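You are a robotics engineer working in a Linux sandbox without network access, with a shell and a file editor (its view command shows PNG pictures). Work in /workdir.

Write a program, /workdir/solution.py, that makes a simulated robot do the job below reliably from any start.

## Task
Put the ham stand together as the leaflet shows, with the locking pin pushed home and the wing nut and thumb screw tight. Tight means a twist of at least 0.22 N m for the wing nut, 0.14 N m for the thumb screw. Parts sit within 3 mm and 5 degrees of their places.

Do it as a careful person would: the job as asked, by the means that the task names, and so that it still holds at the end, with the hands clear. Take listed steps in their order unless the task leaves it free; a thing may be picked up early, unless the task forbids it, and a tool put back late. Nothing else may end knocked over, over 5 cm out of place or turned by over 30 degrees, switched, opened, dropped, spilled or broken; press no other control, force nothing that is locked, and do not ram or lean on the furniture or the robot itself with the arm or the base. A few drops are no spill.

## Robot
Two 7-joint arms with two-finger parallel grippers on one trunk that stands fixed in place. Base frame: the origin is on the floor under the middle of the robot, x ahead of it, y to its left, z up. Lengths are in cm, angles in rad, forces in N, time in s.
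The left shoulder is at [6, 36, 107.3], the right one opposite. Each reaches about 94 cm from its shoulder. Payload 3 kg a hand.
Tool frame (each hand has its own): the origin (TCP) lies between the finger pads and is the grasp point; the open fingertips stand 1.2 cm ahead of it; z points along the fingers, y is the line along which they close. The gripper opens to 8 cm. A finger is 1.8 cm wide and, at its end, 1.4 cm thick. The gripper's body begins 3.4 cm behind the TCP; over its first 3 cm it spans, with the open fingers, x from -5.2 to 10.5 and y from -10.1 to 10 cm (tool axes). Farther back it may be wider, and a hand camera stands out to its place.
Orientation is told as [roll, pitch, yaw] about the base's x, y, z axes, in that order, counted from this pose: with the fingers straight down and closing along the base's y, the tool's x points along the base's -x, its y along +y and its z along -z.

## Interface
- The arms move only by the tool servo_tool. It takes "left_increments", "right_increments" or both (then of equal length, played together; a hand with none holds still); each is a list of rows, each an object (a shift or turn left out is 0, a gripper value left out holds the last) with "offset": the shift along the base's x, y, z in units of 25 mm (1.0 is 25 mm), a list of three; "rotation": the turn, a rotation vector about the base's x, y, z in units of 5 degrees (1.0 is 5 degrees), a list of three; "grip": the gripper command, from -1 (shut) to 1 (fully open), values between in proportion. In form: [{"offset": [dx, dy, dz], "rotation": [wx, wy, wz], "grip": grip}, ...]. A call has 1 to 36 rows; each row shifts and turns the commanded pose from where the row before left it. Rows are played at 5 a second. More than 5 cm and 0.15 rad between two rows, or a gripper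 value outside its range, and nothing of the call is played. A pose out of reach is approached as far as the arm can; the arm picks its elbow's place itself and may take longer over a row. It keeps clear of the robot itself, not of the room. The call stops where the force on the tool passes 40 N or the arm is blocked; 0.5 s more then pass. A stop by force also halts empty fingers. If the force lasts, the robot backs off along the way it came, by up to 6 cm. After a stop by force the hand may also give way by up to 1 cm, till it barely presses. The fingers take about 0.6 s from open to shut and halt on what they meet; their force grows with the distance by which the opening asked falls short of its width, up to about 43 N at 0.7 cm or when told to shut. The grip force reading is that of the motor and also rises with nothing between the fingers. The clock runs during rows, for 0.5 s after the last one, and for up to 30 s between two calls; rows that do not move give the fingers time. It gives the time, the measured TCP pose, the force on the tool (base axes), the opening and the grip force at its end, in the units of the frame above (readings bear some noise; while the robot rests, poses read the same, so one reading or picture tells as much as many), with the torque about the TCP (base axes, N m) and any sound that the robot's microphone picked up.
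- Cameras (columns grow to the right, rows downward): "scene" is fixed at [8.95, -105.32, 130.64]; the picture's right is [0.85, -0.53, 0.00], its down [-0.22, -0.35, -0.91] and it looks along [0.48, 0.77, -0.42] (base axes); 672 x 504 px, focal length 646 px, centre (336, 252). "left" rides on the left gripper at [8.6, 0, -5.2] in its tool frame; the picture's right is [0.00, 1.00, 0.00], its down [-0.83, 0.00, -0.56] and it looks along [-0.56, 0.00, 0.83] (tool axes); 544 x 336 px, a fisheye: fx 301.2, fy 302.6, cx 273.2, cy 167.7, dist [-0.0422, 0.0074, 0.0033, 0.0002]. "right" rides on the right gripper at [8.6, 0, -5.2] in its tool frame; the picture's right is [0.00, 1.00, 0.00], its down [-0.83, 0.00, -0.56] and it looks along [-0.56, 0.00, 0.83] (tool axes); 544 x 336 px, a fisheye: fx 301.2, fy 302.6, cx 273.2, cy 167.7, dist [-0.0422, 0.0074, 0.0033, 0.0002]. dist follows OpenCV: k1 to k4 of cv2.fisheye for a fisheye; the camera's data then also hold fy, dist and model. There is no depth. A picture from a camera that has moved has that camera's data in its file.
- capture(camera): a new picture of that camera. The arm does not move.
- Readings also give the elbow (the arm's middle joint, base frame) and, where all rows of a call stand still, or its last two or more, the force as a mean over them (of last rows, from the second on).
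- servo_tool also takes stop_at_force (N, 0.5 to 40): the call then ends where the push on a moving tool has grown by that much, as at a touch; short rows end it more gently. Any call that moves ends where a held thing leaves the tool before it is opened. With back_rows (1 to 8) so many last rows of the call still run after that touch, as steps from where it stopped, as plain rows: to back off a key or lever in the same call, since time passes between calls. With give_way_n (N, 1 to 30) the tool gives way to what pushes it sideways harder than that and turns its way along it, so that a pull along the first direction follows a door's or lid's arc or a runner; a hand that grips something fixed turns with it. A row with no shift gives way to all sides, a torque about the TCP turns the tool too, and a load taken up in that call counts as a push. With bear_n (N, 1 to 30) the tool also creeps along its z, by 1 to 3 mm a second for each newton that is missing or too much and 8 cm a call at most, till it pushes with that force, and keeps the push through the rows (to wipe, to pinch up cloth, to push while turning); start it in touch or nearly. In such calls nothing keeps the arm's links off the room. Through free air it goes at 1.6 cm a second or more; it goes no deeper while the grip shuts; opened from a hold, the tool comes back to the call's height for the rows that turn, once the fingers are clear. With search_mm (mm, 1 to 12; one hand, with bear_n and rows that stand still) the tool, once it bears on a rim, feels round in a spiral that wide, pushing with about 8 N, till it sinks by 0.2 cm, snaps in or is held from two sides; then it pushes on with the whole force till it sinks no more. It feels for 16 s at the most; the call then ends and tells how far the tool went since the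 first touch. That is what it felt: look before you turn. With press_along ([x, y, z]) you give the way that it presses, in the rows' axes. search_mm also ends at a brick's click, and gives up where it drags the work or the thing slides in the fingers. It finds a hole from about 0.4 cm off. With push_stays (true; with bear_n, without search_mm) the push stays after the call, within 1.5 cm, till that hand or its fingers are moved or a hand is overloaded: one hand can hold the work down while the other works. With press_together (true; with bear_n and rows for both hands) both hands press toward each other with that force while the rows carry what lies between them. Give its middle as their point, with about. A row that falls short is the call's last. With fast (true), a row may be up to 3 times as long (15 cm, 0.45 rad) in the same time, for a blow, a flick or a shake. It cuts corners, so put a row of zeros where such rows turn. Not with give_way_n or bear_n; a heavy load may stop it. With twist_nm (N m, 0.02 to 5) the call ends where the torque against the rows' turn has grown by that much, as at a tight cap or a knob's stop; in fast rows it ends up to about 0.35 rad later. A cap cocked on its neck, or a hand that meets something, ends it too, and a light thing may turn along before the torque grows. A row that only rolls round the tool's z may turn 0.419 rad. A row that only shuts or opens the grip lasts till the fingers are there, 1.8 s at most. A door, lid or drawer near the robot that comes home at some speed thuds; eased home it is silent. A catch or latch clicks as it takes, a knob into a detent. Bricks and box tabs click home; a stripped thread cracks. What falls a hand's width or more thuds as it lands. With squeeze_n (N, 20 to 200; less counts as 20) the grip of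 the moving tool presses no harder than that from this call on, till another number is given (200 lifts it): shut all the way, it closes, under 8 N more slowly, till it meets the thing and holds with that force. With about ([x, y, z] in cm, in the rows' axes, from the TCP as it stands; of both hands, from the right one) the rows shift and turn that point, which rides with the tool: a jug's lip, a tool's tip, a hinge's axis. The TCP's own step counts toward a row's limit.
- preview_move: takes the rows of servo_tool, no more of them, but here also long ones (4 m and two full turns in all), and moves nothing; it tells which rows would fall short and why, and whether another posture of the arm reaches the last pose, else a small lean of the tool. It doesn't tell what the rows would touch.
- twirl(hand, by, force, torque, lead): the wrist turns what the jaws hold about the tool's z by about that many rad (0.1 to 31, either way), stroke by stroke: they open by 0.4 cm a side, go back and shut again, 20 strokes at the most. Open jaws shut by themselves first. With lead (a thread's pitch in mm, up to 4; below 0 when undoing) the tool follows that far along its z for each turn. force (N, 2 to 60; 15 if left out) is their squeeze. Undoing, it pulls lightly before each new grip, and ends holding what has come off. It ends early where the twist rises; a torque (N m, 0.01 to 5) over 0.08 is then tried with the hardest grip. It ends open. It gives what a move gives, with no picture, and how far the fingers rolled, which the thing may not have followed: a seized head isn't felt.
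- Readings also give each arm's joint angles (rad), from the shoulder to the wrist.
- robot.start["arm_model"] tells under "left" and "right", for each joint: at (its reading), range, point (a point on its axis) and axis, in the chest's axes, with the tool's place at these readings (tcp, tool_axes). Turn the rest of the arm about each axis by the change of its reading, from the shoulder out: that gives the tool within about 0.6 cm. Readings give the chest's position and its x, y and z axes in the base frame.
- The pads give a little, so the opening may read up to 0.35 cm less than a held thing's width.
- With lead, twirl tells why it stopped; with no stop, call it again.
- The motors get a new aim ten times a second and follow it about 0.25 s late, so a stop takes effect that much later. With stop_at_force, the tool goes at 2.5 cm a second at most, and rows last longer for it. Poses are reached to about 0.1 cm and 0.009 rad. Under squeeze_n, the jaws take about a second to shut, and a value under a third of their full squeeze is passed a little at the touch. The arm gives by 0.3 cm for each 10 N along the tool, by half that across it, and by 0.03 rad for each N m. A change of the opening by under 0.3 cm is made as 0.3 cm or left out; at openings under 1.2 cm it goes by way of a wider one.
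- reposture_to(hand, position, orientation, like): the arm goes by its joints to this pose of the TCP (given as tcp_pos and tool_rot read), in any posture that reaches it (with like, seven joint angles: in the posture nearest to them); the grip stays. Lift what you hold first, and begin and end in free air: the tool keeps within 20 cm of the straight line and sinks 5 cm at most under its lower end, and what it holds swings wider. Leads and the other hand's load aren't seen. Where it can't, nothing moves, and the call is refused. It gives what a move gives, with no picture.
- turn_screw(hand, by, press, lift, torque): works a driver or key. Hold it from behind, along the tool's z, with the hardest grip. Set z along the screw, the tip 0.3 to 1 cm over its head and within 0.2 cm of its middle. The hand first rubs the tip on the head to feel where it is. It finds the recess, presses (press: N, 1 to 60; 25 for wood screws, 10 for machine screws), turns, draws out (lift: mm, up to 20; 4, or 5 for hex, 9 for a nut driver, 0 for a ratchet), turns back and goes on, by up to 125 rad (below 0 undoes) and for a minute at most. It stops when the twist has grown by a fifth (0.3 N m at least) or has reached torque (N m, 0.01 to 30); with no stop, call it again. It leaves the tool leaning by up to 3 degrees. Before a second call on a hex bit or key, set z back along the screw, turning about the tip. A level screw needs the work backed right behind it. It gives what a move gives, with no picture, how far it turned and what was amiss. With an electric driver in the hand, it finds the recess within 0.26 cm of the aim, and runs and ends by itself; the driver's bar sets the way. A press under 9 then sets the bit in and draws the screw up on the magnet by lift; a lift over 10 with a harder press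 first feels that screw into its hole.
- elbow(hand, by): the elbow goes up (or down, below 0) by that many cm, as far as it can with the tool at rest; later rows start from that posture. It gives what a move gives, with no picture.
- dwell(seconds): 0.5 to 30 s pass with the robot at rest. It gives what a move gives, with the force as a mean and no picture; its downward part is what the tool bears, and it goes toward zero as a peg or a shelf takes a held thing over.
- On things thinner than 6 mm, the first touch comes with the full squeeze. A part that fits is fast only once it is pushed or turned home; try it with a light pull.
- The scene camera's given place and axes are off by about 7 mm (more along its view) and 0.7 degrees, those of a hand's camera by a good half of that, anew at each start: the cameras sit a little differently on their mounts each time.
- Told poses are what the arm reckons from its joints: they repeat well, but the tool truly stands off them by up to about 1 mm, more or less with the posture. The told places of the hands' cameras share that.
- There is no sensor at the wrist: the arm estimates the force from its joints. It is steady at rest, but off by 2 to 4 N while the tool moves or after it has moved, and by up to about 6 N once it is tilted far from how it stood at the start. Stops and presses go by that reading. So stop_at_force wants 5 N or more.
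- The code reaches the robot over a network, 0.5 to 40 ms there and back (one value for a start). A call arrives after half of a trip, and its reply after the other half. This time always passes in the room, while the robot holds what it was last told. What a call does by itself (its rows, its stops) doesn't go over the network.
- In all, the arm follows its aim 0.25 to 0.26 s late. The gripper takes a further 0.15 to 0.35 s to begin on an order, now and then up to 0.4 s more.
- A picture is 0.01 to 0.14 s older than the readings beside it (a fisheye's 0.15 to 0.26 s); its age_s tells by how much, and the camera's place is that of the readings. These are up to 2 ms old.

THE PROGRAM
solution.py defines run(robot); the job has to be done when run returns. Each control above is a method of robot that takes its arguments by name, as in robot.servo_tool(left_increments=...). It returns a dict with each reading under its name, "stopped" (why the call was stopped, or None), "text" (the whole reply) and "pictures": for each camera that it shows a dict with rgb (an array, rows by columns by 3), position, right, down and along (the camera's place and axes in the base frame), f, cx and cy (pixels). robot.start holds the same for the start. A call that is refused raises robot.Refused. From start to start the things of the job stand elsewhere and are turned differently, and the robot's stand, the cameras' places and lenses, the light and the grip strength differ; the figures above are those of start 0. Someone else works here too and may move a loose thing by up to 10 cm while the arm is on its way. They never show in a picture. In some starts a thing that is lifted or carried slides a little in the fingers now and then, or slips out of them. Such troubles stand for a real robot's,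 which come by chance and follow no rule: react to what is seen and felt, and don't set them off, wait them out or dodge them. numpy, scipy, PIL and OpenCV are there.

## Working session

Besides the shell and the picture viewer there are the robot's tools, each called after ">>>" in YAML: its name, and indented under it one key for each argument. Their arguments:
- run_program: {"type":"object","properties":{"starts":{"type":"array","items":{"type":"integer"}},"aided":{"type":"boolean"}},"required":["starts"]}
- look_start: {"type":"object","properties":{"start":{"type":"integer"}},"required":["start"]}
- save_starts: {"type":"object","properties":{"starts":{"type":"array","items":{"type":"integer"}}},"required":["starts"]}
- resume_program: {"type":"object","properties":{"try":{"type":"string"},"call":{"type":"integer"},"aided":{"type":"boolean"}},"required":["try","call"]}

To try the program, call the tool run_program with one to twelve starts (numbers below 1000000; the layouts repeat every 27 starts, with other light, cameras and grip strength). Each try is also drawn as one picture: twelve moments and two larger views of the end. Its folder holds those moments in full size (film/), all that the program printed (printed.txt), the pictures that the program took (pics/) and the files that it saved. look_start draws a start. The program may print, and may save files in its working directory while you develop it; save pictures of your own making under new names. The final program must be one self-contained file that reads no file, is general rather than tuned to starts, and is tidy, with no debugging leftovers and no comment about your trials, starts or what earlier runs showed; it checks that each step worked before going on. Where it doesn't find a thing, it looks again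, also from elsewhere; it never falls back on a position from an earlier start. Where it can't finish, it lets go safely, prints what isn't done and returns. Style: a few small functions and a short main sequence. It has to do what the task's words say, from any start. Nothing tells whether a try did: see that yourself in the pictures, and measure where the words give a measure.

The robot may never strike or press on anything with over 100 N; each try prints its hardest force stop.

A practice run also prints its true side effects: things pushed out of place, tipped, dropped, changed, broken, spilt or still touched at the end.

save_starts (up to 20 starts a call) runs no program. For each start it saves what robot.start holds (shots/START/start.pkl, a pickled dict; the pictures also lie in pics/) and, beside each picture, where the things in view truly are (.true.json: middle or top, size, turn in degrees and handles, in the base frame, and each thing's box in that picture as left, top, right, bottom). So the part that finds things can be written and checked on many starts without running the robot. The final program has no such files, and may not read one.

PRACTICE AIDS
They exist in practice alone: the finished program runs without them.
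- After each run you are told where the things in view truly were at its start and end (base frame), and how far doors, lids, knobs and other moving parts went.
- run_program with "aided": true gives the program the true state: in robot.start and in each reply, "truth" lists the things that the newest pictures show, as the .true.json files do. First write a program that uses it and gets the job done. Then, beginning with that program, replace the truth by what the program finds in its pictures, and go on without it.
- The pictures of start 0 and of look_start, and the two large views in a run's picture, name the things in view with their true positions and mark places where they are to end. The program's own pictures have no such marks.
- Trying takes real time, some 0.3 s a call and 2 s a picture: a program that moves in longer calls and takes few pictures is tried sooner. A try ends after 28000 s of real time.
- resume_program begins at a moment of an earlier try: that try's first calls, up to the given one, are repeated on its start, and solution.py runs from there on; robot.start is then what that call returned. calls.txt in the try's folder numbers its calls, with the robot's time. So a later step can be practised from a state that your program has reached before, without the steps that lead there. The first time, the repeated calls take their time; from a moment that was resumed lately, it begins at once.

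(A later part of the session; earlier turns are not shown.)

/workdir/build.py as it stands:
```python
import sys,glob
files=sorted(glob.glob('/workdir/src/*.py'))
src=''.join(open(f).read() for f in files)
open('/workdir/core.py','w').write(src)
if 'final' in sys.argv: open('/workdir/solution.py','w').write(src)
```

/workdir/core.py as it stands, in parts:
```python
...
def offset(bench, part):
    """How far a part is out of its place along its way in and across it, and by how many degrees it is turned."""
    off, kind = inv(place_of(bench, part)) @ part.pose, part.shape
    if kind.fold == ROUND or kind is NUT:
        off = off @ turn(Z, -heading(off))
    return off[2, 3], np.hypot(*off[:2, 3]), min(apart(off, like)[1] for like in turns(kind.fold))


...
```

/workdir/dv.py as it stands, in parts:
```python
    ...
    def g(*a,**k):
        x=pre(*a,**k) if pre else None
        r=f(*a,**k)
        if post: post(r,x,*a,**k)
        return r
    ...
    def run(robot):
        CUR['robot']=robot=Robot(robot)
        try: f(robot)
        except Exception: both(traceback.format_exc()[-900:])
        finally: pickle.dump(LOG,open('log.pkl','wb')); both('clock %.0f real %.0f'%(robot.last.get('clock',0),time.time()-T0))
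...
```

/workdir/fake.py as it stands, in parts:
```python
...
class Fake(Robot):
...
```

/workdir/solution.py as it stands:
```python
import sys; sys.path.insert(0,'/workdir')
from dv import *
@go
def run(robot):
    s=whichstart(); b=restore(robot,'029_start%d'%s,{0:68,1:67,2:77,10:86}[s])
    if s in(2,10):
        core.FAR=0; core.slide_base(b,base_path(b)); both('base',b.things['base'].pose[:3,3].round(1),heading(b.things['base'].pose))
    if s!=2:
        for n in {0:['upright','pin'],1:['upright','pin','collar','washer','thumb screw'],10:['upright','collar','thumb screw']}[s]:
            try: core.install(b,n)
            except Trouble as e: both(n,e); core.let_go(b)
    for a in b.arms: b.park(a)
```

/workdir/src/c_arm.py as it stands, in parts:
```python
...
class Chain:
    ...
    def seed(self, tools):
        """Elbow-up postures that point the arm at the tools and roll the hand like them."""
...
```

```bash
cd /workdir; cat src/f_bench.py src/g_steps.py
```

```text
# ---------------------------------------------------------------- the bench

TABLE = 80.
DOWN = turn(Y, 180)


def on_top(cm=.3, degrees=3.):
    return spread((cm, cm, .03), (.1, .1, degrees))


def in_place(thing):
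    """The spread of something that should have stayed where it was seen."""
    return spread((.1, .1, .04), .4) if thing.name in LEAFLET else on_top(.1, .4)


def in_hand(arm, loose=1.):
    small = loose * (arm.held.shape.radius < 3)
    return spread((.15 * loose, .03, .1 * loose), (.5 + 3 * small, 3 * (loose + small), 1 + small), arm.tool)


class Bench:
    """The two arms and all that is known to stand before them."""

    def __init__(self, robot):
        self.arms = [Arm(robot, side) for side in ('left', 'right')]
        self.things, self.known, self.done, self.missing = {}, {}, [], []
        self.rounds, self.first = itertools.count(), None

    def to_do(self):
        return [name for name in LEAFLET if name not in self.done]

    def other(self, arm):
        return self.arms[arm is self.arms[0]]

    def fences(self, part=None):
        """The table, and the room to keep out of: behind and beside the work, and where a missing part may be."""
        board, base = self.first = self.first or (self.things['board'].pose, self.things['base'].pose)
        back, end = 14.7, carry(inv(board), base[:3, 3])[0] + 23.4 + 8 * abs(board[:3, 1] @ base[:3, 0])
        if part:
            back = max(back, carry(inv(board) @ part.pose, part.shape.corners)[:, 1].max() + 1.5)
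        bodies = [box(-80, 120, -45, 80, -30, 0), box(-60, 100, 40, 80, 0, 50), box(-60, -25, -12, 80, 0, 21),
                  prism(0, -60, 100, (back, 0), (back, 3.8), (back + 1.7, 5.4), (80, 5.4), (80, 0)),
                  prism(0, end, 120, (-14, 0), (0, 26.7), (80, 26.7), (80, 0))]
        if self.missing:
            bodies.append(box(-24, 22, -16, 20, 0, 1.4 + max(LEAFLET[name][0].high[2] for name in self.missing)))
        return [Thing('fence', Solid([body]), board) for body in bodies]

    def obstacles(self, arm=None, part=None):
        """All that is in an arm's way, but for the part it works on."""
        things = [thing for thing in self.things.values() if thing is not part and not (arm and thing is arm.held)]
        return things + self.fences(part or arm and arm.held) + ([self.other(arm).body()] if arm else [])

    def travel(self, arm, to):
        arm.travel(to, self.obstacles(arm))

    def approach(self, arm, to, **options):
        """A straight move to a pose near by, if the arm has room there."""
        if arm.room(arm.chain.solve(to[None], arm.joints, pull=0)[0], self.obstacles(arm), to[None])[0] < -.4:
            raise Trouble('the %s arm has no room' % arm.side)
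        arm.move(to, **options)

    def park(self, arm):
        rest = shift(40, -45 * arm.chain.mirror, 114) @ DOWN
        if apart(arm.tool, rest)[0] > 2:
            self.travel(arm, rest)

    def measure(self, loose, views, least=UNSEEN + .02):
        """Fits things to pictures and tells how well each agrees; one that scores too little keeps its pose."""
        others, poses = list(self.things.values()), [thing.pose for thing in loose]
        for thing in loose:
            rough_fit(thing, loose[thing], views, others)
        scores = fit(loose, views, others)
        for thing, score, before in zip(loose, scores, poses):
            thing.pose = thing.pose if score >= least else before
        for arm in self.arms:
            if arm.held in loose:
                arm.hold = inv(arm.tool) @ arm.held.pose
        return scores

    def look(self, arm, point, distance, unlike=()):
        """Takes a picture of a point from a free place, unlike the places of some earlier pictures."""
        self.park(self.other(arm))
        turns = [turn(Z, yaw) @ turn(Y, -pitch) @ DOWN for yaw in range(0, 360, 20) for pitch in (-30, -15, 0, 15, 30)]
        aims = [np.array((0, -.1, 1)) * distance * k for k in (1, 1.2, 1.4)]
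        tools = np.array([shift(*point - carry(at @ arm.mount, aim)) @ at for at in turns for aim in aims])
        eyes, things = (tools @ arm.mount)[:, :3, 3], self.obstacles(arm)
        q, costs = arm.chain.solve(tools)
        costs += .3 * abs(q - arm.joints).sum(1) + 3 * (1 - unit(eyes - point)[:, 2]) + 4 * np.linalg.norm(eyes - point, axis=1) / distance
        for view in unlike:
            costs += 2 * np.exp(-(np.array([apart(view.tool, at)[1] for at in tools]) / 50) ** 2)
            costs += 2 * np.exp(-(np.linalg.norm(eyes - view.camera[:3, 3], axis=1) / (.4 * distance)) ** 2)
        costs[arm.room(q, things, tools) < 2.5] = np.inf
        costs[clearance(np.linspace(point + 4 * unit(eyes - point), eyes, 30, axis=1), self.things.values()) < .5] = np.inf
        for k in np.argsort(costs)[:np.isfinite(costs).sum()][:20:5]:
            with contextlib.suppress(NoWay):
                arm.travel(tools[k], things)
                return View(arm)
        raise Trouble('the %s arm finds no place to look from' % arm.side)

    def looks(self, point, distances, arm=None):
        """Pictures of a point from different sides."""
        views = []
        for distance in distances:
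            views.append(self.look(arm or self.arms[int(point[1] < 0)], point, distance, views))
        return views


def place_of(bench, part):
    _, receiver, place = LEAFLET[part.name]
    return bench.things[receiver].pose @ place


def offset(bench, part):
    """How far a part is out of its place along its way in and across it, and by how many degrees it is turned."""
    off, kind = inv(place_of(bench, part)) @ part.pose, part.shape
    if kind.fold == ROUND or kind is NUT:
        off = off @ turn(Z, -heading(off))
    return off[2, 3], np.hypot(*off[:2, 3]), min(apart(off, like)[1] for like in turns(kind.fold))


def seated(bench, part, out=0.):
    """Whether a part is in its place, or no farther than so much from it on its way in."""
    height, aside, angle = offset(bench, part)
    return -.3 < height < .25 + out and aside < .25 + out / 10 and angle < 4 + np.degrees(.1 / part.shape.radius) + 4 * out


# ---------------------------------------------------------------- finding things

def grid(centre, reach, step):
    """Spots on the table round a point."""
    spots = np.mgrid[-reach:reach:step, -reach:reach:step, :1].reshape(3, -1).T + (step / 2, step / 2, 0)
    return spots[np.linalg.norm(spots, axis=1) < reach] + (*centre[:2], TABLE)


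def resting_spots(bench, centre, reach, step):
    """Where a part may rest near a point: on the table, on the board or the base, or on the crockery behind them."""
    spots, tops = grid(centre, reach, step), [bench.things['board'], bench.things['base']]
    outside = [(abs(carry(inv(top.pose), spots)[:, :2]) - top.shape.high[:2]).max(1) for top in tops]
    back = carry(inv(tops[0].pose), spots)[:, 1]
    levels = [(0, (np.min(outside, 0) > -1.5) & (back > -16.5)), (1.4, outside[0] < 1.5), (2.8, outside[1] < 1.5), (3.7, back > 18)]
    return np.vstack([spots[where] + height * Z for height, where in levels])


def guesses(bench, thing, poses, spots, step, views):
    """Poses of a thing that the pictures speak for, each after its score; the best comes first."""
    others, found = [other for other in bench.things.values() if other is not thing], []
    for view in views:
        view.discount(others)
    for thing.pose in search(thing.shape, poses, spots, step, views, 6):
        score, = bench.measure({thing: spread(.7 * step, np.degrees(step / thing.shape.radius))}, views, 0)
        if clearance(carry(thing.pose, thing.shape.corners)[None], others)[0] > -.5:
            found.append((score, thing.pose))
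    for view in views:
        view.discount([])
    return sorted(found, key=lambda guess: -guess[0])


def calibrate(bench, views):
    """Fits the cameras' mounts along with all that has been found."""
    loose = {thing: spread(.1, 1) if thing.name in LEAFLET else on_top(.5, 2) for thing in bench.things.values()}
    return fit(loose, views, list(loose), (14, 10, 7, 5, 3, 2, 1.5, 1.5)[4 * (len(loose) > 2):], calibrate=True)


def find_tops(bench, old):
    """Finds the board and the base, first from afar, and tells the pictures that it took."""
    table = Thing('table', Solid([box(48, 150, -100, 100, 0, TABLE + 24)]), np.eye(4))
    aside = 3 * np.sin(2 * next(bench.rounds))
    for arm in bench.arms:
        arm.travel(shift(44, aside - 24 * arm.chain.mirror, TABLE + 40) @ DOWN, [table, bench.other(arm).body(), *old.values()])
    views, found = [View(arm) for arm in bench.arms], {}
    for name, shape, yaws in (('board', BOARD, range(-135, -44, 3)), ('base', BASE, range(0, 360, 3))):
        top = Thing(name, shape, None)
        best = guesses(bench, top, [turn(Z, yaw) for yaw in yaws], grid((70, 0), 42, 1.2), 1.2, views)
        if not best or best[0][0] < FAINT:
            raise Trouble('the %s is not in sight' % name)
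        top.pose = shift(*best[0][1][:2, 3], TABLE) @ turn(Z, heading(best[0][1]))
        found[name] = top
    bench.things.update(found)
    for name in bench.done:
        bench.things[name] = Thing(name, old[name].shape, found['base'].pose @ inv(old['base'].pose) @ old[name].pose)
    for arm, top in zip(bench.arms, found.values()):
        views += bench.looks(top.middle, (27,) * 4, arm)
    if calibrate(bench, views)[:2].min() < SEEN:
        raise Trouble('the board and the base are not clear in the pictures')
    return views


def confirm(bench, part, poses, views):
    """Whether the pictures show a part in one of some likely poses."""
    for part.pose in poses:
        if bench.measure({part: spread((.15, .15, .05), 1.5)}, views)[0] > SEEN + .04:
            return True
    return False


def scrutinize(bench, part, at, step):
    """Looks closely where a part may be: the best score, its pose and the pictures."""
    kind, part.pose = part.shape, at
    try:
        views = bench.looks(part.middle, (12 + 1.5 * kind.radius,) * 3)
    except Trouble:
        return 0, at, []
    spots = resting_spots(bench, part.middle, 1 + kind.radius / 3, step)
    found = [(bench.measure({part: spread(step, np.degrees(step / kind.radius))}, views, 0)[0], part.pose)]
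    found += guesses(bench, part, kind.headings(kind.leans, min(20, np.degrees(step / kind.radius))), spots, step, views)
    return *max(found, key=lambda guess: guess[0]), views


def locate(bench, part, views, last):
    """Finds a part where it was last, or else anywhere; tells the pictures that it took of it."""
    kind, found = part.shape, []
    step = min(1.2, kind.radius / 4.5)
    tried = [scrutinize(bench, part, at, .8 * step) for at in last]
    spots = resting_spots(bench, carry(bench.things['board'].pose, (10, 4, 0)), 38 + 20 * len(last), step)
    for rest in kind.rests:
        if all(guess[0] < SURE for guess in tried + found):
            found += guesses(bench, part, kind.headings([rest], np.degrees(step / kind.radius)), spots, step, views)
    for _, at in sorted(found, key=lambda guess: -guess[0]):
        if len(tried) < 6 and all(score < SURE and np.linalg.norm(carry(at - other, kind.middle)) > 2 for score, other, _ in tried):
            tried.append(scrutinize(bench, part, at, .8 * step))
    score, part.pose, close = max(tried, key=lambda guess: guess[0], default=(0, None, None))
    if score < (SEEN if kind.radius < 3 else SURE - .02):
        raise Trouble('the %s is not in sight' % part.name)
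    return close


def review(bench, views):
    """Looks closely at the newest part of the stand, and strikes off those that are no longer in their places."""
    newest = bench.things[bench.done[-1] if bench.done else 'base']
    views = views + bench.looks(newest.middle, (17, 17), bench.arms[1])
    scores = dict(zip(bench.things, calibrate(bench, views)))
    for name in list(bench.done):
        if scores[name] < FAINT or not seated(bench, bench.things[name]):
            bench.done.remove(name)
            raise Trouble('the %s is out of its place' % name)


def take_stock(bench, doubted):
    """Finds everything anew; a doubted part is not expected where it was."""
    old, bench.things = bench.known | bench.things, {}
    bench.known, bench.missing = old, sorted(bench.to_do(), key=lambda name: -LEAFLET[name][0].high[2])
    views = find_tops(bench, old)
    board = bench.things['board'].pose
    for name in list(bench.missing):
        part, likely = Thing(name, LEAFLET[name][0], None), [board @ HOLDERS[name]] if name in HOLDERS else []
        if name in old and name != doubted:
            likely += [old[name].pose, board @ inv(old['board'].pose) @ old[name].pose]
        if confirm(bench, part, likely, views[2:]):
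            bench.things[name] = part
            bench.missing.remove(name)
    while bench.missing:
        part = Thing(bench.missing[0], LEAFLET[bench.missing[0]][0], None)
        views += locate(bench, part, views[:10], [old[part.name].pose] if part.name in old else [])
        bench.things[bench.missing.pop(0)] = part
    review(bench, views)


# ---------------------------------------------------------------- carrying

def opening(tool, width, things):
    """The opening of the jaws round a width that leaves most room on both sides of the fingers."""
    def tightness(wide):
        return np.exp(-clearance(carry(tool, hand_points(wide))[:, None], things, far=1.) / .15).sum() - wide / 100

    return min(np.minimum(8, width + np.array([.6, .8, 1.1, 1.5, 2])), key=tightness)


def level(part):
    """Of the like poses of a lying round part, takes the one whose line of closing is level."""
    axis = part.pose[:3, 2]
    if part.shape.fold == ROUND and abs(axis[2]) < .95:
        across = unit(np.cross(Z, axis))
        part.pose = pose(part.pose[:3, 3], np.c_[np.cross(across, axis), across, axis])


def seize(bench, arm, part, grasp):
    """Shuts the jaws on a part, after a look at it from close by."""
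    things = bench.obstacles(arm)
    arm.grip(opening(part.pose @ grasp.tool, grasp.width, things))
    arm.travel(part.pose @ grasp.tool @ shift(z=-grasp.back), things)
    if bench.measure({part: on_top(.25, np.degrees(.25 / part.shape.radius))}, [View(arm)])[0] < FAINT:
        raise Trouble('the %s is not where it was' % part.name)
    tool = part.pose @ grasp.tool
    arm.shunned.append(tool)
    bench.approach(arm, tool @ shift(z=-grasp.back))
    arm.move(tool @ shift(z=-2), step=.7)
    arm.move(tool, step=.5, stop_at_force=10)
    if apart(arm.tool, tool)[0] > .5:
        raise Trouble('the hand met something on its way to the ' + part.name)
    arm.settle(tool)
    arm.grip(0, squeeze_n=200)
    if abs(arm.width + .08 - grasp.width) > .4:
        raise Trouble('the jaws missed the ' + part.name)


def take(bench, leg, part):
    """Takes hold of a part by the grasp of a leg."""
    arm, grasp = leg.arm, leg.grasp
    bench.park(bench.other(arm))
    part.pose = visit(arm, part.shape, leg.source, [grasp], bench.obstacles(arm, part))[1][0]
    seize(bench, arm, part, grasp)
    arm.held, arm.hold, arm.leg = part, inv(arm.tool) @ part.pose, leg._replace(source=Stop(part.pose, LIFT))
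    arm.hold[1, 3] -= (arm.hold @ grasp.tool)[1, 3]


def pick(bench, leg, part):
    take(bench, leg, part)
    leg.arm.move(shift(*leg.source.way) @ leg.arm.tool, step=.7)
    bench.measure({part: in_hand(leg.arm)}, [View(leg.arm)])


def withdraw(bench, arm, part):
    """Opens the jaws and draws the hand back from a part."""
    arm.held = None
    arm.grip(opening(arm.tool, arm.width + .1, bench.obstacles(arm)))
    points = carry(inv(arm.tool) @ part.pose, part.shape.skin)
    arm.move(arm.tool @ shift(z=min(-3.5, points[abs(points[:, 0]) < 2.2, 2].min(initial=0) - 2.5)), step=1)


def align(bench, arm, receiver, place, way):
    """Moves the held part to a way before a place on a receiver, by the look of both; tells that place."""
    part = arm.held
    for loose in (1.2, .5):
        views = [View(arm)]
        held, taker = bench.measure({part: in_hand(arm, loose), receiver: in_place(receiver)}, views)
        if held < SEEN:
            bench.measure({part: in_hand(arm, 4)}, views, SURE - .04)
        if taker < FAINT:
            raise Trouble('the %s is not where it was' % receiver.name)
        bench.approach(arm, shift(*way) @ receiver.pose @ place @ inv(arm.hold), step=.5)
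    return receiver.pose @ place


def hover(bench, arm, stop, receiver, over):
    """Brings the held part so far over a stop and tells where it is to go."""
    place = inv(receiver.pose) @ visit(arm, arm.held.shape, stop, [arm.leg.grasp], bench.obstacles(arm))[1][0]
    bench.travel(arm, shift(*stop.way) @ receiver.pose @ place @ inv(arm.hold))
    return align(bench, arm, receiver, place, unit(stop.way) * (over + .3))


def lower(arm, goal, over):
    """Lowers the held part to a pose, feeling round if it lands on a rim."""
    def height():
        return (arm.held.pose - goal)[2, 3]

    arm.settle(shift(z=over + .2) @ goal @ inv(arm.hold))
    if arm.move(shift(z=-.1) @ goal @ inv(arm.hold), step=.2, stop_at_force=6):
        arm.bear(-Z, 5)
        if height() > max(.4, over - .5):
            arm.bear(-Z, 6, rows=2, search_mm=3)
        if height() > .3:
            arm.move(shift(z=-.1 - height()) @ arm.tool, step=.2, stop_at_force=8)
    if height() > .45:
        arm.move(shift(z=over + 1 - height()) @ arm.tool, step=.4)
        raise Trouble('the %s does not go down' % arm.held.name)


def put_down(bench, arm, stop):
    """Leaves the held part at a stop on the board, the base or the table, and sees how it has come to rest."""
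    part = arm.held
    top = min((bench.things[name] for name in ('board', 'base')), key=lambda top: clearance(stop.pose[None, None, :3, 3], [top], far=50.))
    over = part.shape.stroke if part.name in HOLDERS and apart(stop.pose, top.pose @ HOLDERS[part.name])[0] < .5 else .3
    lower(arm, hover(bench, arm, stop, top, over), over)
    withdraw(bench, arm, part)
    if bench.measure({part: spread((.2, .2, .1), np.degrees(.2 / part.shape.radius))}, [View(arm)])[0] < SEEN + .04:
        locate(bench, part, [], [part.pose])


def stops_for(bench, part):
    """Where a part can wait."""
    board, base = bench.things['board'], bench.things['base']
    tops = [(board, [(x, y, 1.4) for x in (-14, -7, 0, 7, 14) for y in (-11, -4, 3)]),
            (base, [(x, y, 2.8) for x in (-18, -8, 0, 8) for y in (-5.6, 5.6)] + [(0, 0, 2.55), (8, 0, 2.8)])]
    holder = [Stop(board.pose @ HOLDERS[part.name], LIFT, 2)] if part.shape in (SCREW, PIN) else []
    return holder + waysides(part.shape, tops, bench.obstacles(None, part))


def make_room(bench, part, target, leg_for):
    """Moves a loose part away that keeps the hands from a part or from its target."""
    points = np.vstack([carry(at, part.shape.skin) for at in (part.pose, target.pose)])[None]
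    loose = [bench.things[name] for name in bench.to_do() if name != part.name]
    for other in sorted(loose, key=lambda other: clearance(points, [other], far=30.))[:3]:
        rest = [thing for thing in bench.obstacles(None, part) if thing is not other]
        if leg_for(rest).arm:
            level(other)
            for stop in sorted(stops_for(bench, other), key=lambda stop: -apart(stop.pose, bench.things['base'].pose)[0]):
                ghost = Thing(other.name, other.shape, stop.pose)
                if clearance(points, [ghost], far=9.)[0] < 8:
                    continue
                leg = plan(bench.arms, other.shape, Stop(other.pose, LIFT), stop, [], bench.obstacles(None, other))
                if leg.cost < 15 and leg_for(rest + [ghost]).arm:
                    pick(bench, leg, other)
                    return put_down(bench, leg.arm, stop)
    raise Trouble('there is no way to grasp the %s and carry it to its place' % part.name)


def fetch(bench, part, target, apt):
    """Gets a part into a hand by a grasp that suits its target, with stops on the way if need be; tells the arm."""
    def leg_for(things):
        return plan(bench.arms, part.shape, Stop(part.pose, LIFT), target, stops_for(bench, part), things, apt)

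    for _ in range(5):
        level(part)
        leg = leg_for(bench.obstacles(None, part))
        if not leg.arm:
            make_room(bench, part, target, leg_for)
            continue
        pick(bench, leg, part)
        if leg.target is target:
            return leg.arm
        put_down(bench, leg.arm, leg.target)
    raise Trouble('the %s gets no nearer to its place' % part.name)
```

```bash
cd /workdir; cat src/h_job.py; cat harness.py; cat t15.py
```

```text
# ---------------------------------------------------------------- the steps

PITCH = .125
TIGHT = .36


def inspect(bench, arm, part, out=0.):
    """Checks by eye that a part is seated; in doubt, from more sides."""
    views, receiver = [View(arm)], bench.things[LEAFLET[part.name][1]]
    while True:
        found, start = [], part.pose
        for part.pose in start @ turns(12)[:6 if part.shape is NUT else 1]:
            loose = spread(.15, np.degrees(.1 / part.shape.radius) * np.array([1, 1, 4 if part.shape is NUT else 1]))
            found.append((bench.measure({part: loose, receiver: on_top(.05, .2)}, views)[0], part.pose))
        score, part.pose = max(found, key=lambda guess: guess[0])
        if score > SEEN and seated(bench, part, out):
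            return
        if len(views) == 3:
            raise Trouble('the %s is not in its place' % part.name)
        views.append(bench.look(arm, part.middle, 14 + part.shape.radius, views))


def target_of(bench, part):
    """The stop at which a part is let go: its place, but the washer falls the last bit down its stud."""
    kind, goal = part.shape, place_of(bench, part)
    return Stop(goal @ shift(z=.35 * (kind is WASHER)), goal[:3, 2] * (kind.stroke + 1.2), 0, 2 * ROUND if kind is NUT else None)


def offer(bench, part, apt=lambda arm, grasp: True, keep_out=()):
    """Brings a part before its place; tells the arm and the place."""
    target = target_of(bench, part)._replace(keep_out=keep_out)
    arm = fetch(bench, part, target, apt)
    return arm, hover(bench, arm, target, bench.things[LEAFLET[part.name][1]], part.shape.stroke)


def like_place(bench, part):
    """The place of a round part on its receiver, turned as the part is."""
    return LEAFLET[part.name][2] @ turn(Z, heading(inv(place_of(bench, part)) @ part.pose))


def stand_in(bench, part):
    """Stands a part in or on the part that takes it."""
    if not seated(bench, part):
        arm, goal = offer(bench, part)
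        lower(arm, goal, part.shape.stroke)
        part.pose = goal @ shift(z=(inv(goal) @ place_of(bench, part))[2, 3])
        withdraw(bench, arm, part)
        inspect(bench, arm, part)


def base_path(bench):
    """Poses by which the base slides to the near edge and turns its socket to the board; none if it stands well."""
    board, base = bench.first[0], bench.things['base'].pose
    (x, y, _), start = carry(inv(board), base[:3, 3]), (heading(inv(board) @ base) + 45) % 360 - 45
    if 'upright' in bench.done or abs(start) < 15 and np.linalg.norm((base @ KEY)[:2, 3] - bench.arms[1].chain.points[0, :2]) < FAR:
        return []
    count = int(max(abs(start) / 2.5, abs(y - NEAR) / .7, abs(x - 40) / .2)) + 2
    share = np.linspace(0, 1, count)
    return [board @ shift(x + (40 - x) * min(1, 6 * k), y + (NEAR - y) * min(1, k * max(1, abs(start) / 45)), 0) @ turn(Z, start * (1 - k)) for k in share]


KEY = shift(-13.5, 0, 6.75)
FAR, NEAR = 78., -7.6


def slide_base(bench, path):
    """Slides the base along a path with the fingers as a key in its socket, and watches how it follows."""
    base, arm = bench.things['base'], bench.arms[1]
    key = min((KEY @ turn(Z, yaw) @ DOWN for yaw in (90, -90)), key=lambda key: arm.chain.solve(path @ key)[1].max())
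    bench.park(bench.other(arm))
    arm.grip(2)
    bench.travel(arm, shift(z=4) @ base.pose @ key)
    if bench.measure({base: on_top()}, [View(arm)])[0] < SEEN:
        raise Trouble('the base is not where it was')
    arm.settle(shift(z=2) @ base.pose @ key)
    if arm.move(base.pose @ key, step=.3, stop_at_force=8):
        raise Trouble('the fingers do not go into the socket')
    hold = key
    for piece in np.array_split(np.array(path[1:] + path[-1:] * 8), len(path) // 8 + 2):
        stopped = arm.follow(between([arm.tool, *piece @ hold], .7))
        views, found = [View(arm)], []
        for lag in sorted(range(-24, 25, 6), key=abs):
            base.pose = arm.tool @ inv(KEY @ turn(Z, lag) @ inv(KEY) @ key)
            found.append((bench.measure({base: on_top(.4, 3)}, views)[0], base.pose))
        score, base.pose = max(found, key=lambda guess: guess[0])
        if stopped or score < SEEN:
            raise Trouble('the base does not slide')
        hold = pose((inv(base.pose) @ arm.tool)[:3, 3] * (1, 1, 0) + KEY[2, 3] * Z) @ turn(Z, heading(inv(base.pose) @ arm.tool @ DOWN)) @ DOWN
    arm.move(base.pose @ key, step=.3)
    arm.move(shift(z=4) @ arm.tool, step=.7)


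def head_grasp(bench, pin):
    """The right hand's grasp of the upright's head that leaves the left one most room for the pin, and the room it takes."""
    (arm, helper), upright, options = bench.arms, bench.things['upright'], []
    grasps = [grasp for grasp in UPRIGHT.grasps if grasp.tool[2, 3] > 17 and grasp.tool[0, 3] < 3]
    costs = visit(helper, UPRIGHT, Stop(upright.pose, Z), grasps, bench.obstacles(None, upright))[0]
    for k in np.argsort(costs)[:np.isfinite(costs).sum()][:16:2]:
        keep_out = [helper.body(upright.pose @ grasps[k].tool)]
        rest = visit(arm, PIN, target_of(bench, pin)._replace(keep_out=keep_out), PIN.grasps, bench.obstacles(None, pin))[0]
        options.append((costs[k] + np.sort(rest)[:4].clip(0, 30).mean(), grasps[k], keep_out))
    if not options:
        raise Trouble('the right hand finds no room to hold the stand')
    return min(options, key=lambda option: option[0])[1:]


def lock(bench, pin):
    """Pushes the pin home with the left hand while the right one holds the stand."""
    if seated(bench, pin):
        return
    (arm, helper), base, begun = bench.arms, bench.things['base'], seated(bench, pin, PIN.stroke - 1)
    grasp, keep_out = head_grasp(bench, pin)
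    if begun:
        level(pin)
        leg = plan([arm], PIN, Stop(pin.pose, Z / 10), Stop(place_of(bench, pin), Z / 10), [], bench.obstacles(None, pin) + keep_out)
        if not leg.arm:
            raise Trouble('there is no way to grasp the pin')
        take(bench, leg, pin)
    else:
        offer(bench, pin, lambda hand, _: hand is arm, keep_out)
    way, place = place_of(bench, pin)[:3, 2], like_place(bench, pin)
    seize(bench, helper, bench.things['upright'], grasp)
    helper.bear(-Z, 18, rows=10, push_stays=True)
    if not begun:
        goal = align(bench, arm, base, place, way * (PIN.stroke + .3))
        arm.settle(goal @ shift(z=PIN.stroke + .2) @ inv(arm.hold))
    for force in (10, 16, 22, 27):
        arm.bear(-way, force, rows=25 if offset(bench, pin)[0] > .5 else 8)
        if offset(bench, pin)[0] > 2.5 and force < 20:
            arm.bear(-way, force, rows=2, search_mm=3)
    if offset(bench, pin)[0] > 2.5:
        arm.move(base.pose @ place @ shift(z=PIN.stroke + 1.5) @ inv(arm.hold), step=.3)
        raise Trouble('the pin does not go in')
    withdraw(bench, arm, pin)
    withdraw(bench, helper, bench.things['upright'])
    inspect(bench, arm, pin)


def turning_room(bench, part, reach, counts):
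    """The arm that can best turn a part from above, its tool's pose on the seat as a stroke begins, and the stroke in degrees."""
    tools, options = np.array([shift(z=reach) @ turn(Z, -yaw) @ DOWN for yaw in range(0, 360, 10)]), []
    for arm in bench.arms:
        widths = np.full(len(tools), part.shape.grasps[0].width + .7)
        costs = tool_costs(arm, place_of(bench, part) @ tools, widths, Z * part.shape.stroke, bench.obstacles(None, part))
        for first, count in itertools.product(range(len(tools)), counts):
            options.append((np.roll(costs, -first)[:count + 1].max() + 25 / count, arm, tools[first], 10 * count))
    cost, *best = min(options, key=lambda option: option[0])
    if np.isinf(cost):
        raise Trouble('no hand has room to turn the ' + part.name)
    return best


def straddle(bench, arm, part, first, width):
    """Brings the open jaws round a part that stands on its thread, in line with that."""
    def tool(above=0.):
        return place_of(bench, part) @ shift(z=max(0, offset(bench, part)[0]) + above) @ first

    receiver = bench.things[LEAFLET[part.name][1]]
    bench.park(bench.other(arm))
    arm.grip(width)
    bench.travel(arm, tool(3))
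    if bench.measure({receiver: in_place(receiver)}, [View(arm)])[0] < FAINT:
        raise Trouble('the %s is not where it was' % receiver.name)
    bench.approach(arm, tool(), step=.7)
    return tool


def stroke(arm, arc, pace, idle):
    """Grips and turns through an arc, in small steps once the twist rises; tells whether it got tight."""
    start, twists, before = arm.tool, [0, 0], [jaws(0)]
    for _ in range(30):
        left, rising = arc - (heading(inv(start) @ arm.tool) + 30) % 360 + 30, twists[-1] > TIGHT / 2
        if left < 4 or min(twists[-2:]) > TIGHT:
            break
        if arm.roll(min(left, 4 if rising else arc), pace, before, squeeze_n=34, twist_nm=TIGHT) or rising:
            twists.append(arm.twist(2) - np.median(idle))
        before = []
    return min(twists[-2:]) > TIGHT


def spin_on(bench, nut):
    """Sets the wing nut on the stud and turns it down, stroke by stroke, till it is tight."""
    if not seated(bench, nut, NUT.stroke - .2):
        arm, goal = offer(bench, nut)
        arm.settle(goal @ shift(z=NUT.stroke + .2) @ inv(arm.hold))
        arm.bear(-Z, 5, rows=10)
        withdraw(bench, arm, nut)
        inspect(bench, arm, nut, NUT.stroke - .2)
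    (arm, first, arc), idle, width = turning_room(bench, nut, 1.7, (6, 8, 10)), [], NUT.grasps[0].width + 1.5
    tool = straddle(bench, arm, nut, first, width)
    for count in range(round(360 * (offset(bench, nut)[0] / PITCH + 3) / arc * 1.3)):
        idle.append(arm.twist(1 if count else 4))
        if stroke(arm, arc, 20 if offset(bench, nut)[0] > .3 else 7, idle):
            withdraw(bench, arm, nut)
            return inspect(bench, arm, nut)
        turned = (heading(inv(tool()) @ arm.tool) + 30) % 360 - 30
        nut.pose = nut.pose @ shift(z=-min(PITCH * turned / 360, offset(bench, nut)[0]))
        arm.roll(-turned, 22, [jaws(width)], [row_for(arm.tool @ turn(Z, -turned), tool())])
    raise Trouble('the wing nut does not get tight')


def start_thread(bench, arm, screw):
    """Turns the held screw into its boss as far as the wrist goes; tells whether it then stands a light pull."""
    def turned(degrees):
        axis = place_of(bench, screw)
        return [axis @ turn(Z, -k) @ inv(axis) @ arm.tool for k in np.linspace(0, degrees, int(abs(degrees) / 8) + 2)[1:]]

    arm.follow(turned(arm.wrist_room()[0]))
    goal = align(bench, arm, bench.things['collar'], like_place(bench, screw), Z * (SCREW.stroke + .3))
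    arm.settle(goal @ shift(z=SCREW.stroke + .2) @ inv(arm.hold))
    arm.bear(-Z, 6, rows=8)
    arm.follow(turned(min(280, arm.wrist_room()[1])), bear_n=6, press_along=[0, 0, -1])
    return arm.move(shift(z=.8) @ arm.tool, step=.1, stop_at_force=12)


def drive_in(bench, screw):
    """Starts the thumb screw in the collar and turns it down till it is tight."""
    if not seated(bench, screw, SCREW.stroke - .2):
        arm, _ = offer(bench, screw, lambda arm, grasp: grasp.tool[2, 2] < -.99)
        if not any(start_thread(bench, arm, screw) for _ in range(4)):
            raise Trouble('the thumb screw does not take')
        withdraw(bench, arm, screw)
        inspect(bench, arm, screw, SCREW.stroke - .2)
    arm, first, _ = turning_room(bench, screw, 3.75, (20,))
    straddle(bench, arm, screw, first @ turn(Z, 100), 4.2)
    for _ in range(12):
        reply = arm.note(arm.robot.twirl(hand=arm.side, by=31, force=20, torque=.3, lead=10 * PITCH))
        if 'twist' in reply['text']:
            break
    screw.pose = place_of(bench, screw)
    withdraw(bench, arm, screw)
    inspect(bench, arm, screw)


STEPS = {PIN: lock, NUT: spin_on, SCREW: drive_in}


# ---------------------------------------------------------------- the job

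ATTEMPTS = 5


def shed(bench, arm):
    """Puts what a hand holds back where it was, or else down at a free stop, or else just down."""
    part, grasp = arm.held, arm.leg.grasp._replace(tool=inv(arm.hold))
    arm.leg = arm.leg._replace(grasp=grasp)
    stops = (stop for stop in [arm.leg.source] + stops_for(bench, part)
             if visit(arm, part.shape, stop, [grasp], bench.obstacles(arm))[0][0] < np.inf)
    for stop in itertools.islice(stops, 3):
        with contextlib.suppress(Trouble):
            put_down(bench, arm, stop)
        if not arm.held:
            return
    with contextlib.suppress(NoWay):
        bench.travel(arm, shift(*LIFT) @ arm.leg.source.pose @ inv(arm.hold))
    arm.move(shift(z=TABLE - carry(part.pose, part.shape.corners)[:, 2].min()) @ arm.tool, step=.3, stop_at_force=6)


def let_go(bench):
    """After trouble: frees the hands and draws them back."""
    for arm in sorted(bench.arms, key=lambda arm: bool(arm.held)):
        with contextlib.suppress(Trouble, arm.robot.Refused):
            if arm.held:
                shed(bench, arm)
        arm.held = None
        if arm.tool[2, 3] < TABLE + 34:
            arm.grip(opening(arm.tool, arm.width, bench.known.values()))
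            arm.move(arm.tool @ shift(z=-3.5), step=.7, stop_at_force=15)


def install(bench, name):
    STEPS.get(LEAFLET[name][0], stand_in)(bench, bench.things[name])
    bench.done.append(name)
    for arm in bench.arms:
        arm.shunned.clear()


def work(bench, doubted):
    """Looks at everything and does what is left; tells whether nothing was."""
    take_stock(bench, doubted)
    left, path = bench.to_do(), base_path(bench)
    if path:
        slide_base(bench, path)
    else:
        for name in left:
            install(bench, name)
    return not left


def run(robot):
    bench, rounds, doubted = Bench(robot), collections.Counter(), None
    while rounds[len(bench.done)] < ATTEMPTS:
        rounds[len(bench.done)] += 1
        try:
            if work(bench, doubted):
                break
            doubted = None
        except (Trouble, robot.Refused) as trouble:
            print('Trouble:', trouble)
            doubted = next(iter(bench.to_do()), None)
            let_go(bench)
    for arm in bench.arms:
        with contextlib.suppress(Trouble, KeyError):
            bench.park(arm)
    print('Not done: ' + ', '.join(bench.to_do()) if bench.to_do() else 'The ham stand is together.')
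"dev only: logging, snapshots and truth seeds"
import sys,os,pickle,io,time,traceback,glob
sys.path.insert(0,'/workdir')
import core
from core import *
from lay import NAMES,SH,truepose,layout
np.set_printoptions(precision=3,suppress=True,linewidth=200)
SHAPES={k:v for k,v in vars(core).items() if isinstance(v,Solid)}
class Robot:
    def __init__(s,r): s.r=r; s.start=r.start; s.Refused=r.Refused; s.n=0; s.truth={}; s.texts=[]; s.up(r.start)
    def up(s,r):
        for t in r.get('truth',[]) or []: s.truth[t['name'],round(t['centre'][1]/4) if 'block' in t['name'] else 0]=t
        s.last={**s.__dict__.get("last",{}),**r}
    def __getattr__(s,k):
        f=getattr(s.r,k)
        def g(**kw):
            r=f(**kw); s.n+=1; s.up(r)
            ex=[l for l in r['text'].split('\n') if l.strip() and 'joints allow' not in l and not l.startswith(('left_','right_','chest','clock','head','stops so far'))]
            ex=[l.replace("the commanded pose now lies on the row's line, as far along as the tool got","").replace("the force on the tool changed by as much as was asked","force") for l in ex]
            if ex and k not in('capture','preview_move'): print('   [%d %s] %s'%(s.n,k,' | '.join(ex)[:400]))
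            return r
        return g
def dumps(o):
    f=io.BytesIO(); p=pickle.Pickler(f); ids={id(v):k for k,v in SHAPES.items()}
    p.persistent_id=lambda x:'robot' if isinstance(x,Robot) else ids.get(id(x)); p.dump(o); return f.getvalue()
def loads(b,robot=None):
    u=pickle.Unpickler(io.BytesIO(b)); u.persistent_load=lambda k:robot if k=='robot' else SHAPES[k]; return u.load()
LOG=[]; CUR={}
_init=View.__init__
def init(s,arm):
    _init(s,arm); b=CUR.get('bench')
    LOG.append(dict(n=arm.robot.n,side=arm.side,lens=s.lens,tool=s.tool,width=arm.width,mount=arm.mount,held=arm.held and arm.held.name,tag=CUR.get('tag'),things={k:t.pose for k,t in b.things.items()} if b else {},truth=list(arm.robot.truth.values())))
    s.log=LOG[-1]
View.__init__=init
_fit=core.fit
def fit2(loose,views,others,*a,**kw):
    r=_fit(loose,views,others,*a,**kw)
    for v in views:
        if hasattr(v,'log'): v.log.setdefault('fits',{}).update({t.name:(t.pose,float(x)) for t,x in zip(loose,r)}); v.log['mount']=v.arm.mount
    return r
core.fit=fit2
def snap(robot,o,tag=''):
    open('snap%d.pkl'%robot.n,'wb').write(dumps(o)); print('== snap',robot.n,tag)
def unsnap(robot,run,n):
    robot.n=n; return loads(open(sorted(glob.glob('/workdir/runs/%s*/snap%d.pkl'%(run,n)),key=len)[0],'rb').read(),robot)
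def main(go):
    def run(robot):
        t=time.time()
        try: go(Robot(robot))
        except Exception: print(traceback.format_exc()[-900:])
        finally: pickle.dump(LOG,open('log.pkl','wb')); print('real %.0fs'%(time.time()-t))
    return run
def seed(bench,s):
    bench.things=layout(s%27)
    for t in bench.things.values():
        if getattr(t.shape,'fold',1)==ROUND and abs(t.pose[2,2])<.95:
            z=t.pose[:3,2]; y=unit(np.cross(Z,z)); t.pose[:3,:3]=np.c_[np.cross(y,z),y,z]
def whichstart(): return int(os.getcwd().split('start')[-1].split('_')[0])
class Offline(View):
    def __init__(s,l,arm=None):
        s.lens,s.tool,s.error,s.log=l['lens'],l['tool'],np.zeros(6),l
        s.arm=arm or type('A',(),dict(mount=l['mount'],side=l['side']))()
        s.blinds=[Thing('finger',FINGER_SOLID,s.tool@f) for f in fingers(l['width'])]
        s.image=cv2.GaussianBlur(255*(s.lens['rgb'].astype(np.float32)/255)**1.5,(0,0),.7); s.size=np.array(s.image.shape[1::-1]); s.discount([])
def things_of(l,fitted=True):
    T={k:Thing(k,SH[k],p) for k,p in l['things'].items()}
    if fitted:
        for k,(p,_) in l.get('fits',{}).items():
            if k in SH: T[k]=Thing(k,SH[k],p)
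    return T
def picture(v,things,others=(),size=520,crop=None,gamma=.7,pad=15,label='',dots=True):
    from PIL import Image,ImageDraw
    uv=[v.outline(t,others)[1] for t in things]; lo,hi=np.zeros(2,int),v.size
    if crop is not None:
        c=np.vstack([v.pixels(carry(t.pose,t.shape.corners)) if isinstance(t,Thing) else v.pixels(np.array(t)) for t in crop]); lo=np.clip(c.min(0)-pad,0,v.size-20).astype(int); hi=np.clip(c.max(0)+pad,lo+20,v.size).astype(int)
    k=size/max(hi-lo); a=(255*(v.lens['rgb'][lo[1]:hi[1],lo[0]:hi[0]]/255.)**gamma).astype(np.uint8)
    im=Image.fromarray(a).resize((int((hi[0]-lo[0])*k),int((hi[1]-lo[1])*k)),Image.BICUBIC); d=ImageDraw.Draw(im)
    if dots:
      for u,col in zip(uv,itertools.cycle([(0,255,0),(255,0,255),(0,255,255),(255,255,0)])):
        for x,y in (u-lo+.5)*k: d.rectangle([x-.5,y-.5,x+.5,y+.5],fill=col)
    d.text((2,2),label,fill=(255,0,0)); return im
def tile(ims,f='/tmp/a.png',width=1600):
    from PIL import Image
    x=y=h=0; pos=[]
    for im in ims:
        if x+im.width>width: x=0;y+=h+2;h=0
        pos.append((x,y)); x+=im.width+2; h=max(h,im.height)
    W=Image.new('RGB',(width,y+h))
    for im,p in zip(ims,pos): W.paste(im,p)
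    W.save(f)
def getlog(run): return pickle.load(open(sorted(glob.glob('/workdir/runs/%s*/log.pkl'%run),key=len)[0],'rb'))
"offline: the whole job on the kinematic stand-in.  t15.py all|fir,sec LAYOUTS ; env FAR, NOISE"
from fake import *
import contextlib,warnings; warnings.simplefilter('ignore')
core.rough_fit=lambda*a:0
core.FAR=float(os.environ.get('FAR',core.FAR)); NOISE=int(os.environ.get('NOISE',1))
def wrap(name,pre=None,post=None):
    f=getattr(core,name)
    def g(*a,**k):
        if pre: pre(*a,**k)
        r=f(*a,**k)
        return post and post(r,*a,**k) or r
    setattr(core,name,g)
def say(t): CUR['txt']+=t
tilt=lambda arm:np.degrees(np.arccos(-arm.tool[2,2].clip(-1,1)))
wrap('seize',lambda bench,arm,part,grasp:setattr(arm.robot,'want',grasp.width))
wrap('pick',lambda bench,leg,part:say(leg.arm.side[0]+('[%s]'%part.name[:3] if part.name!=CUR['name'] else '')),lambda r,bench,leg,part:say('%.0f%s'%(tilt(leg.arm),'(%.0f)'%leg.cost if leg.cost>7 else '')))
wrap('slide_base',lambda *a:say(' SLIDE'))
wrap('head_grasp',None,lambda r,bench,pin:say('H%.0f'%np.degrees(np.arccos(-r[0].tool[2,2]))))
wrap('turning_room',None,lambda r,*a:say('T%s%d'%(r[0].side[0],r[2])))
def started(r,bench,arm,screw): arm.move(shift(z=2.1-offset(bench,screw)[0])@arm.tool); return True
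wrap('start_thread',None,started)
Fake.twirl=lambda s,**k:dict(s.s,stopped=None,text='twist')
def bear(arm,way,n,**k):
    if arm.held and arm.held.shape is NUT: arm.move(shift(z=-.7)@arm.tool)
    if arm.held and arm.held.shape is PIN: arm.move(shift(*way*offset(CUR['bench'],arm.held)[0])@arm.tool)
Arm.bear=bear
Arm.twist=lambda arm,n:1. if n==2 else 0
_roll=Arm.roll
def roll(arm,deg,*a,**k):
    _roll(arm,min(deg,10) if CUR["strokes"]>2 else deg,*a,**k); b=CUR['bench']; p=b.things[CUR['name']]; CUR['strokes']+=deg>0
    if CUR['strokes']>2: p.pose=place_of(b,p); return 'torque'
Arm.roll=roll
for s in map(int,sys.argv[2:]):
    robot=Fake(s); bench=Bench(robot); t0=time.time(); CUR.update(txt='',s=s,bench=bench); seed(bench,s); bench.fences()
    rng=np.random.default_rng(s+100*NOISE)
    if NOISE:
        for t in bench.things.values(): t.nudge(rng.normal(size=6)*((.05,.05,.03,.005,.005,.01) if t.name in LEAFLET else (.05,.05,.02,0,0,.002)))
    for n in ['base']+list(LEAFLET):
        CUR.update(name=n,strokes=0)
        for attempt in range(2):
          try:
            if n=='base': base_path(bench) and core.slide_base(bench,base_path(bench))
            elif n[:3] in sys.argv[1] or sys.argv[1]=='all': say(' '+n[:3]+':'); install(bench,n)
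            break
          except Trouble as e:
            say('FAIL(%s@%s)'%(str(e)[:40],'/'.join(f.name for f in traceback.extract_tb(sys.exc_info()[2])[2:] if f.name not in 'g')))
            open('/tmp/fail_%d_%s.pkl'%(s,n[:3]),'wb').write(dumps((bench,robot.s))); let_go(bench)
            if 'no way to grasp' in str(e): break
        if n!='base' and n not in bench.done: bench.things[n].pose=place_of(bench,bench.things[n]); bench.done.append(n)
    for a in bench.arms: bench.park(a)
    print(s,'%.0fs'%(time.time()-t0),CUR['txt'],flush=True); LOG.clear()
```

```bash
cd /workdir; cat fake.py; cat /tmp/w_start0/t.py; ls runs | tail -12; ls runs/029_start0 runs/029_start10; cat tv.py; cat x2.py
```

```text
"dev only: kinematic stand-in for the robot; no pictures"
from harness import *
import harness
class Fake(Robot):
    class Refused(Exception): pass
    def __init__(s,k):
        s.start=pickle.load(open(f'/workdir/shots/{k}/start.pkl','rb')); s.s={a:b for a,b in s.start.items() if a not in('pictures','arm_model')}; s.n=0; s.truth={}; s.rows=0; s.last=s.s
        s.ch={h:Chain(s.start,h) for h in('left','right')}; s.want=0; s.worst=(9,None)
        for h,c in s.ch.items(): c.low,c.high=np.transpose(s.start['arm_model'][h]['range'])+[[.03],[-.03]]; c.low[3]=.5
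    def dwell(s,**k): s.n+=1; return dict(s.s,stopped=None,text='')
    def capture(s,camera): s.n+=1; return dict(text='',pictures={camera:s.start['pictures'][camera]})
    def servo_tool(s,about=None,**k):
        s.n+=1
        for h,c in s.ch.items():
            rows=k.get(h+'_increments'); 
            if not rows: continue
            assert len(rows)<=36
            T=read_pose(s.s,h); q=np.array(s.s[h+'_joint angles']); s.rows+=len(rows)
            for r in rows:
                st=np.r_[np.array(r.get('offset',(0,0,0)))*2.5,np.radians(r.get('rotation',(0,0,0)))*5]
                assert np.linalg.norm(st[:3])<5 and np.linalg.norm(st[3:])<.42
                T=nudge(T,st); q=c.solve(T[None],q,pull=0,rounds=3)[0][0]
                if 'grip' in r: s.s[h+'_grip_width']=max((r['grip']+1)*4,s.want-.08 if r['grip']<=-1 else 0)
            T=c.forward(q[None])[0][0]; s.s[h+'_tcp_pos']=list(T[:3,3]); s.s[h+'_tool_rot']=list(Rotation.from_matrix((T@turn(Y,180))[:3,:3]).as_euler('xyz')); s.s[h+'_joint angles']=list(q)
        return dict(s.s,stopped=None,text='')
core.fit=lambda loose,*a,**k:np.ones(len(loose))*.5
def fromsnap(run,n):
    k=int(glob.glob('/workdir/runs/%s*'%run)[0].split('start')[-1]); robot=Fake(k%27); bench=unsnap(robot,run,n)
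    for a in bench.arms:
        h=a.side; robot.s.update({h+'_tcp_pos':list(a.tool[:3,3]),h+'_tool_rot':list(Rotation.from_matrix((a.tool@turn(Y,180))[:3,:3]).as_euler('xyz')),h+'_joint angles':list(a.joints),h+'_grip_width':a.width})
    return robot,bench
Fake.twirl=lambda s,**k:dict(s.s,stopped=None,text='')
import sys; sys.path.insert(0,'/workdir')
from fake import *
import dv,warnings; warnings.simplefilter('ignore')
core.rough_fit=lambda*a:0
core.take_stock=lambda b,*a:seed(b,0)
_p=core.pick
def pick(b,leg,p): leg.arm.robot.r.want=leg.grasp.width; _p(b,leg,p)
core.pick=pick
Fake.dwell=lambda s,**k:dict(s.s,stopped=None,text='')
exec(open('/workdir/solution.py').read()); run(Fake(0))
027_start3
027_start6
027_start8
027_start9
028_start0
028_start1
028_start10
028_start2
029_start0
029_start1
029_start10
029_start2
runs/029_start0:
calls.txt
film
film.png
log.pkl
pics
printed.txt
snap104.pkl
snap312.pkl
snap470.pkl
snap500.pkl
snap68.pkl
snap789.pkl
snap855.pkl
solution.py
trace.txt

runs/029_start10:
calls.txt
film
film.png
log.pkl
pics
printed.txt
snap1058.pkl
snap116.pkl
snap1219.pkl
snap171.pkl
snap329.pkl
snap356.pkl
snap391.pkl
snap423.pkl
snap626.pkl
snap784.pkl
snap819.pkl
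snap86.pkl
snap870.pkl
solution.py
trace.txt
"tv.py RUN from to [all]: compact trace"
import sys,glob,re
f=glob.glob('/workdir/runs/%s/trace.txt'%sys.argv[1])[0]; a,b=int(sys.argv[2]),int(sys.argv[3])
for l in open(f):
    m=re.match(r'\s*(\d+)\s+(\d+)\s+(\d+) (.*)',l)
    if not m or not a<=int(m[1])<=b or 'snap' in l or 'stocked' in l: continue
    t=re.sub(r'stops so far: \d+, the hardest at \d+ N( \| )?','',m[4].strip()).strip()
    if t.endswith(('servo_tool]','dwell]')) or t.startswith(('held','lowered','stock','cal')) and len(sys.argv)<5 or re.search(r'hand\): force;',t): continue
    if t.startswith('fit@') and len(sys.argv)<5:
        sc=float(re.search(r' (\d\.\d\d) d',t)[1]); e=[abs(float(x)) for x in re.findall(r'-?\d+\.\d*',t.split(' e')[-1])] if ' e[' in t else []
        if sc>.33 and max(e+[0])<.25 or 'scrut' in t: continue
    if t.startswith('cal'): t=t.split(']')[0]
    t=re.sub(r'\s+',' ',t).replace('[ ','[').replace(' ]',']').replace('-0. ','0 ').replace('0. ','0 ').replace('-0.]','0]').replace('0.]','0]').replace('servo_tool','').replace('fit@','').replace('stopped in row','stop@').replace('the commanded pose is now the measured one','')
    print(m[1],t[:190])
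"x2.py FAILFILE|RUN:N PART [sl sr tl tr]: why a plan fails"
from why2 import *
def load(a):
    if ':' in a: return fromsnap(a.split(':')[0],int(a.split(':')[1]))[1]
    robot=Fake(int(a.split('_')[0])); bench,robot.s=loads(open('/tmp/fail_%s.pkl'%a,'rb').read(),robot); return bench
if __name__=='__main__':
    bench=load(sys.argv[1]); part=bench.things[sys.argv[2]]; level(part); a,b=Stop(part.pose,LIFT),target_of(bench,part)
    print(a.pose[:3,3].round(1),a.pose[:3,2].round(2),'local',carry(inv(bench.things['board'].pose),a.pose[:3,3]).round(1),b.pose[:3,3].round(1),[ (x.chain.forward(x.joints[None])[2][0,6]@x.tool[:3,2]).round(1) for x in bench.arms])
    table(bench,part,a,'src'); table(bench,part,b,'tgt'); st=stops_for(bench,part); print(len(st),'stops')
    for w in sys.argv[3:]: print(w); reasons(bench,part,dict(s=a,t=b,h=st[0])[w[0]],bench.arms[w[1]=='r'])
```

```bash
cd /workdir; python build.py; cat > smoke.py <<'E'
"offline smoke test of solution.py through the dv wrapper: smoke.py START"
import sys,os; sys.path.insert(0,'/workdir')
s=int(sys.argv[1]); os.makedirs('/tmp/w_start%d'%s,exist_ok=True); os.chdir('/tmp/w_start%d'%s)
from fake import *
import warnings; warnings.simplefilter('ignore')
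core.rough_fit=lambda*a:0
_s=core.seize
def seize(b,arm,p,g): arm.robot.r.want=g.width; _s(b,arm,p,g)
core.seize=seize
_f=Fake.servo_tool
def servo(s,**k):
    if k.get('bear_n') and 'bench' in CUR:
        for a in CUR['bench'].arms:
            if a.held and a.side+'_increments' in k and a.held.name in('pin','wing nut','thumb screw'):
                d=offset(CUR['bench'],a.held)[0]-dict(p=0,w=.9,t=2.1)[a.held.name[0]]
                for _ in range(4): _f(s,**{a.side+'_increments':[dict(offset=list(np.array(k['press_along'])*d/10))]})
    return _f(s,**k)
Fake.servo_tool=servo
import dv
core.take_stock=lambda b,*a:b.things or seed(b,s%27)
exec(open('/workdir/solution.py').read()); run(Fake(s%27))
E
export OMP_NUM_THREADS=1; (timeout 500 python smoke.py 1 > /tmp/s1.txt 2>&1; timeout 200 python smoke.py 2 > /tmp/s2.txt 2>&1) & (timeout 500 python smoke.py 10 > /tmp/s10.txt 2>&1;timeout 200 python smoke.py 0 > /tmp/s0.txt 2>&1); wait; tail -n 20 /tmp/s0.txt /tmp/s1.txt /tmp/s2.txt /tmp/s10.txt
```

```text
==> /tmp/s0.txt <==
152 clock 0 real 30

==> /tmp/s1.txt <==
153 pin the pin gets no nearer to its place
272 thumb screw the thumb screw does not take
289 clock 0 real 48

==> /tmp/s2.txt <==
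42 base [ 59.4 -17.9  80. ] -89.93654965097024
43 clock 0 real 1

==> /tmp/s10.txt <==
18 base [ 63.3 -13.3  80. ] -90.0474043707375
69 thumb screw there is no way to grasp the thumb screw and carry it to its place
72 clock 0 real 15
```

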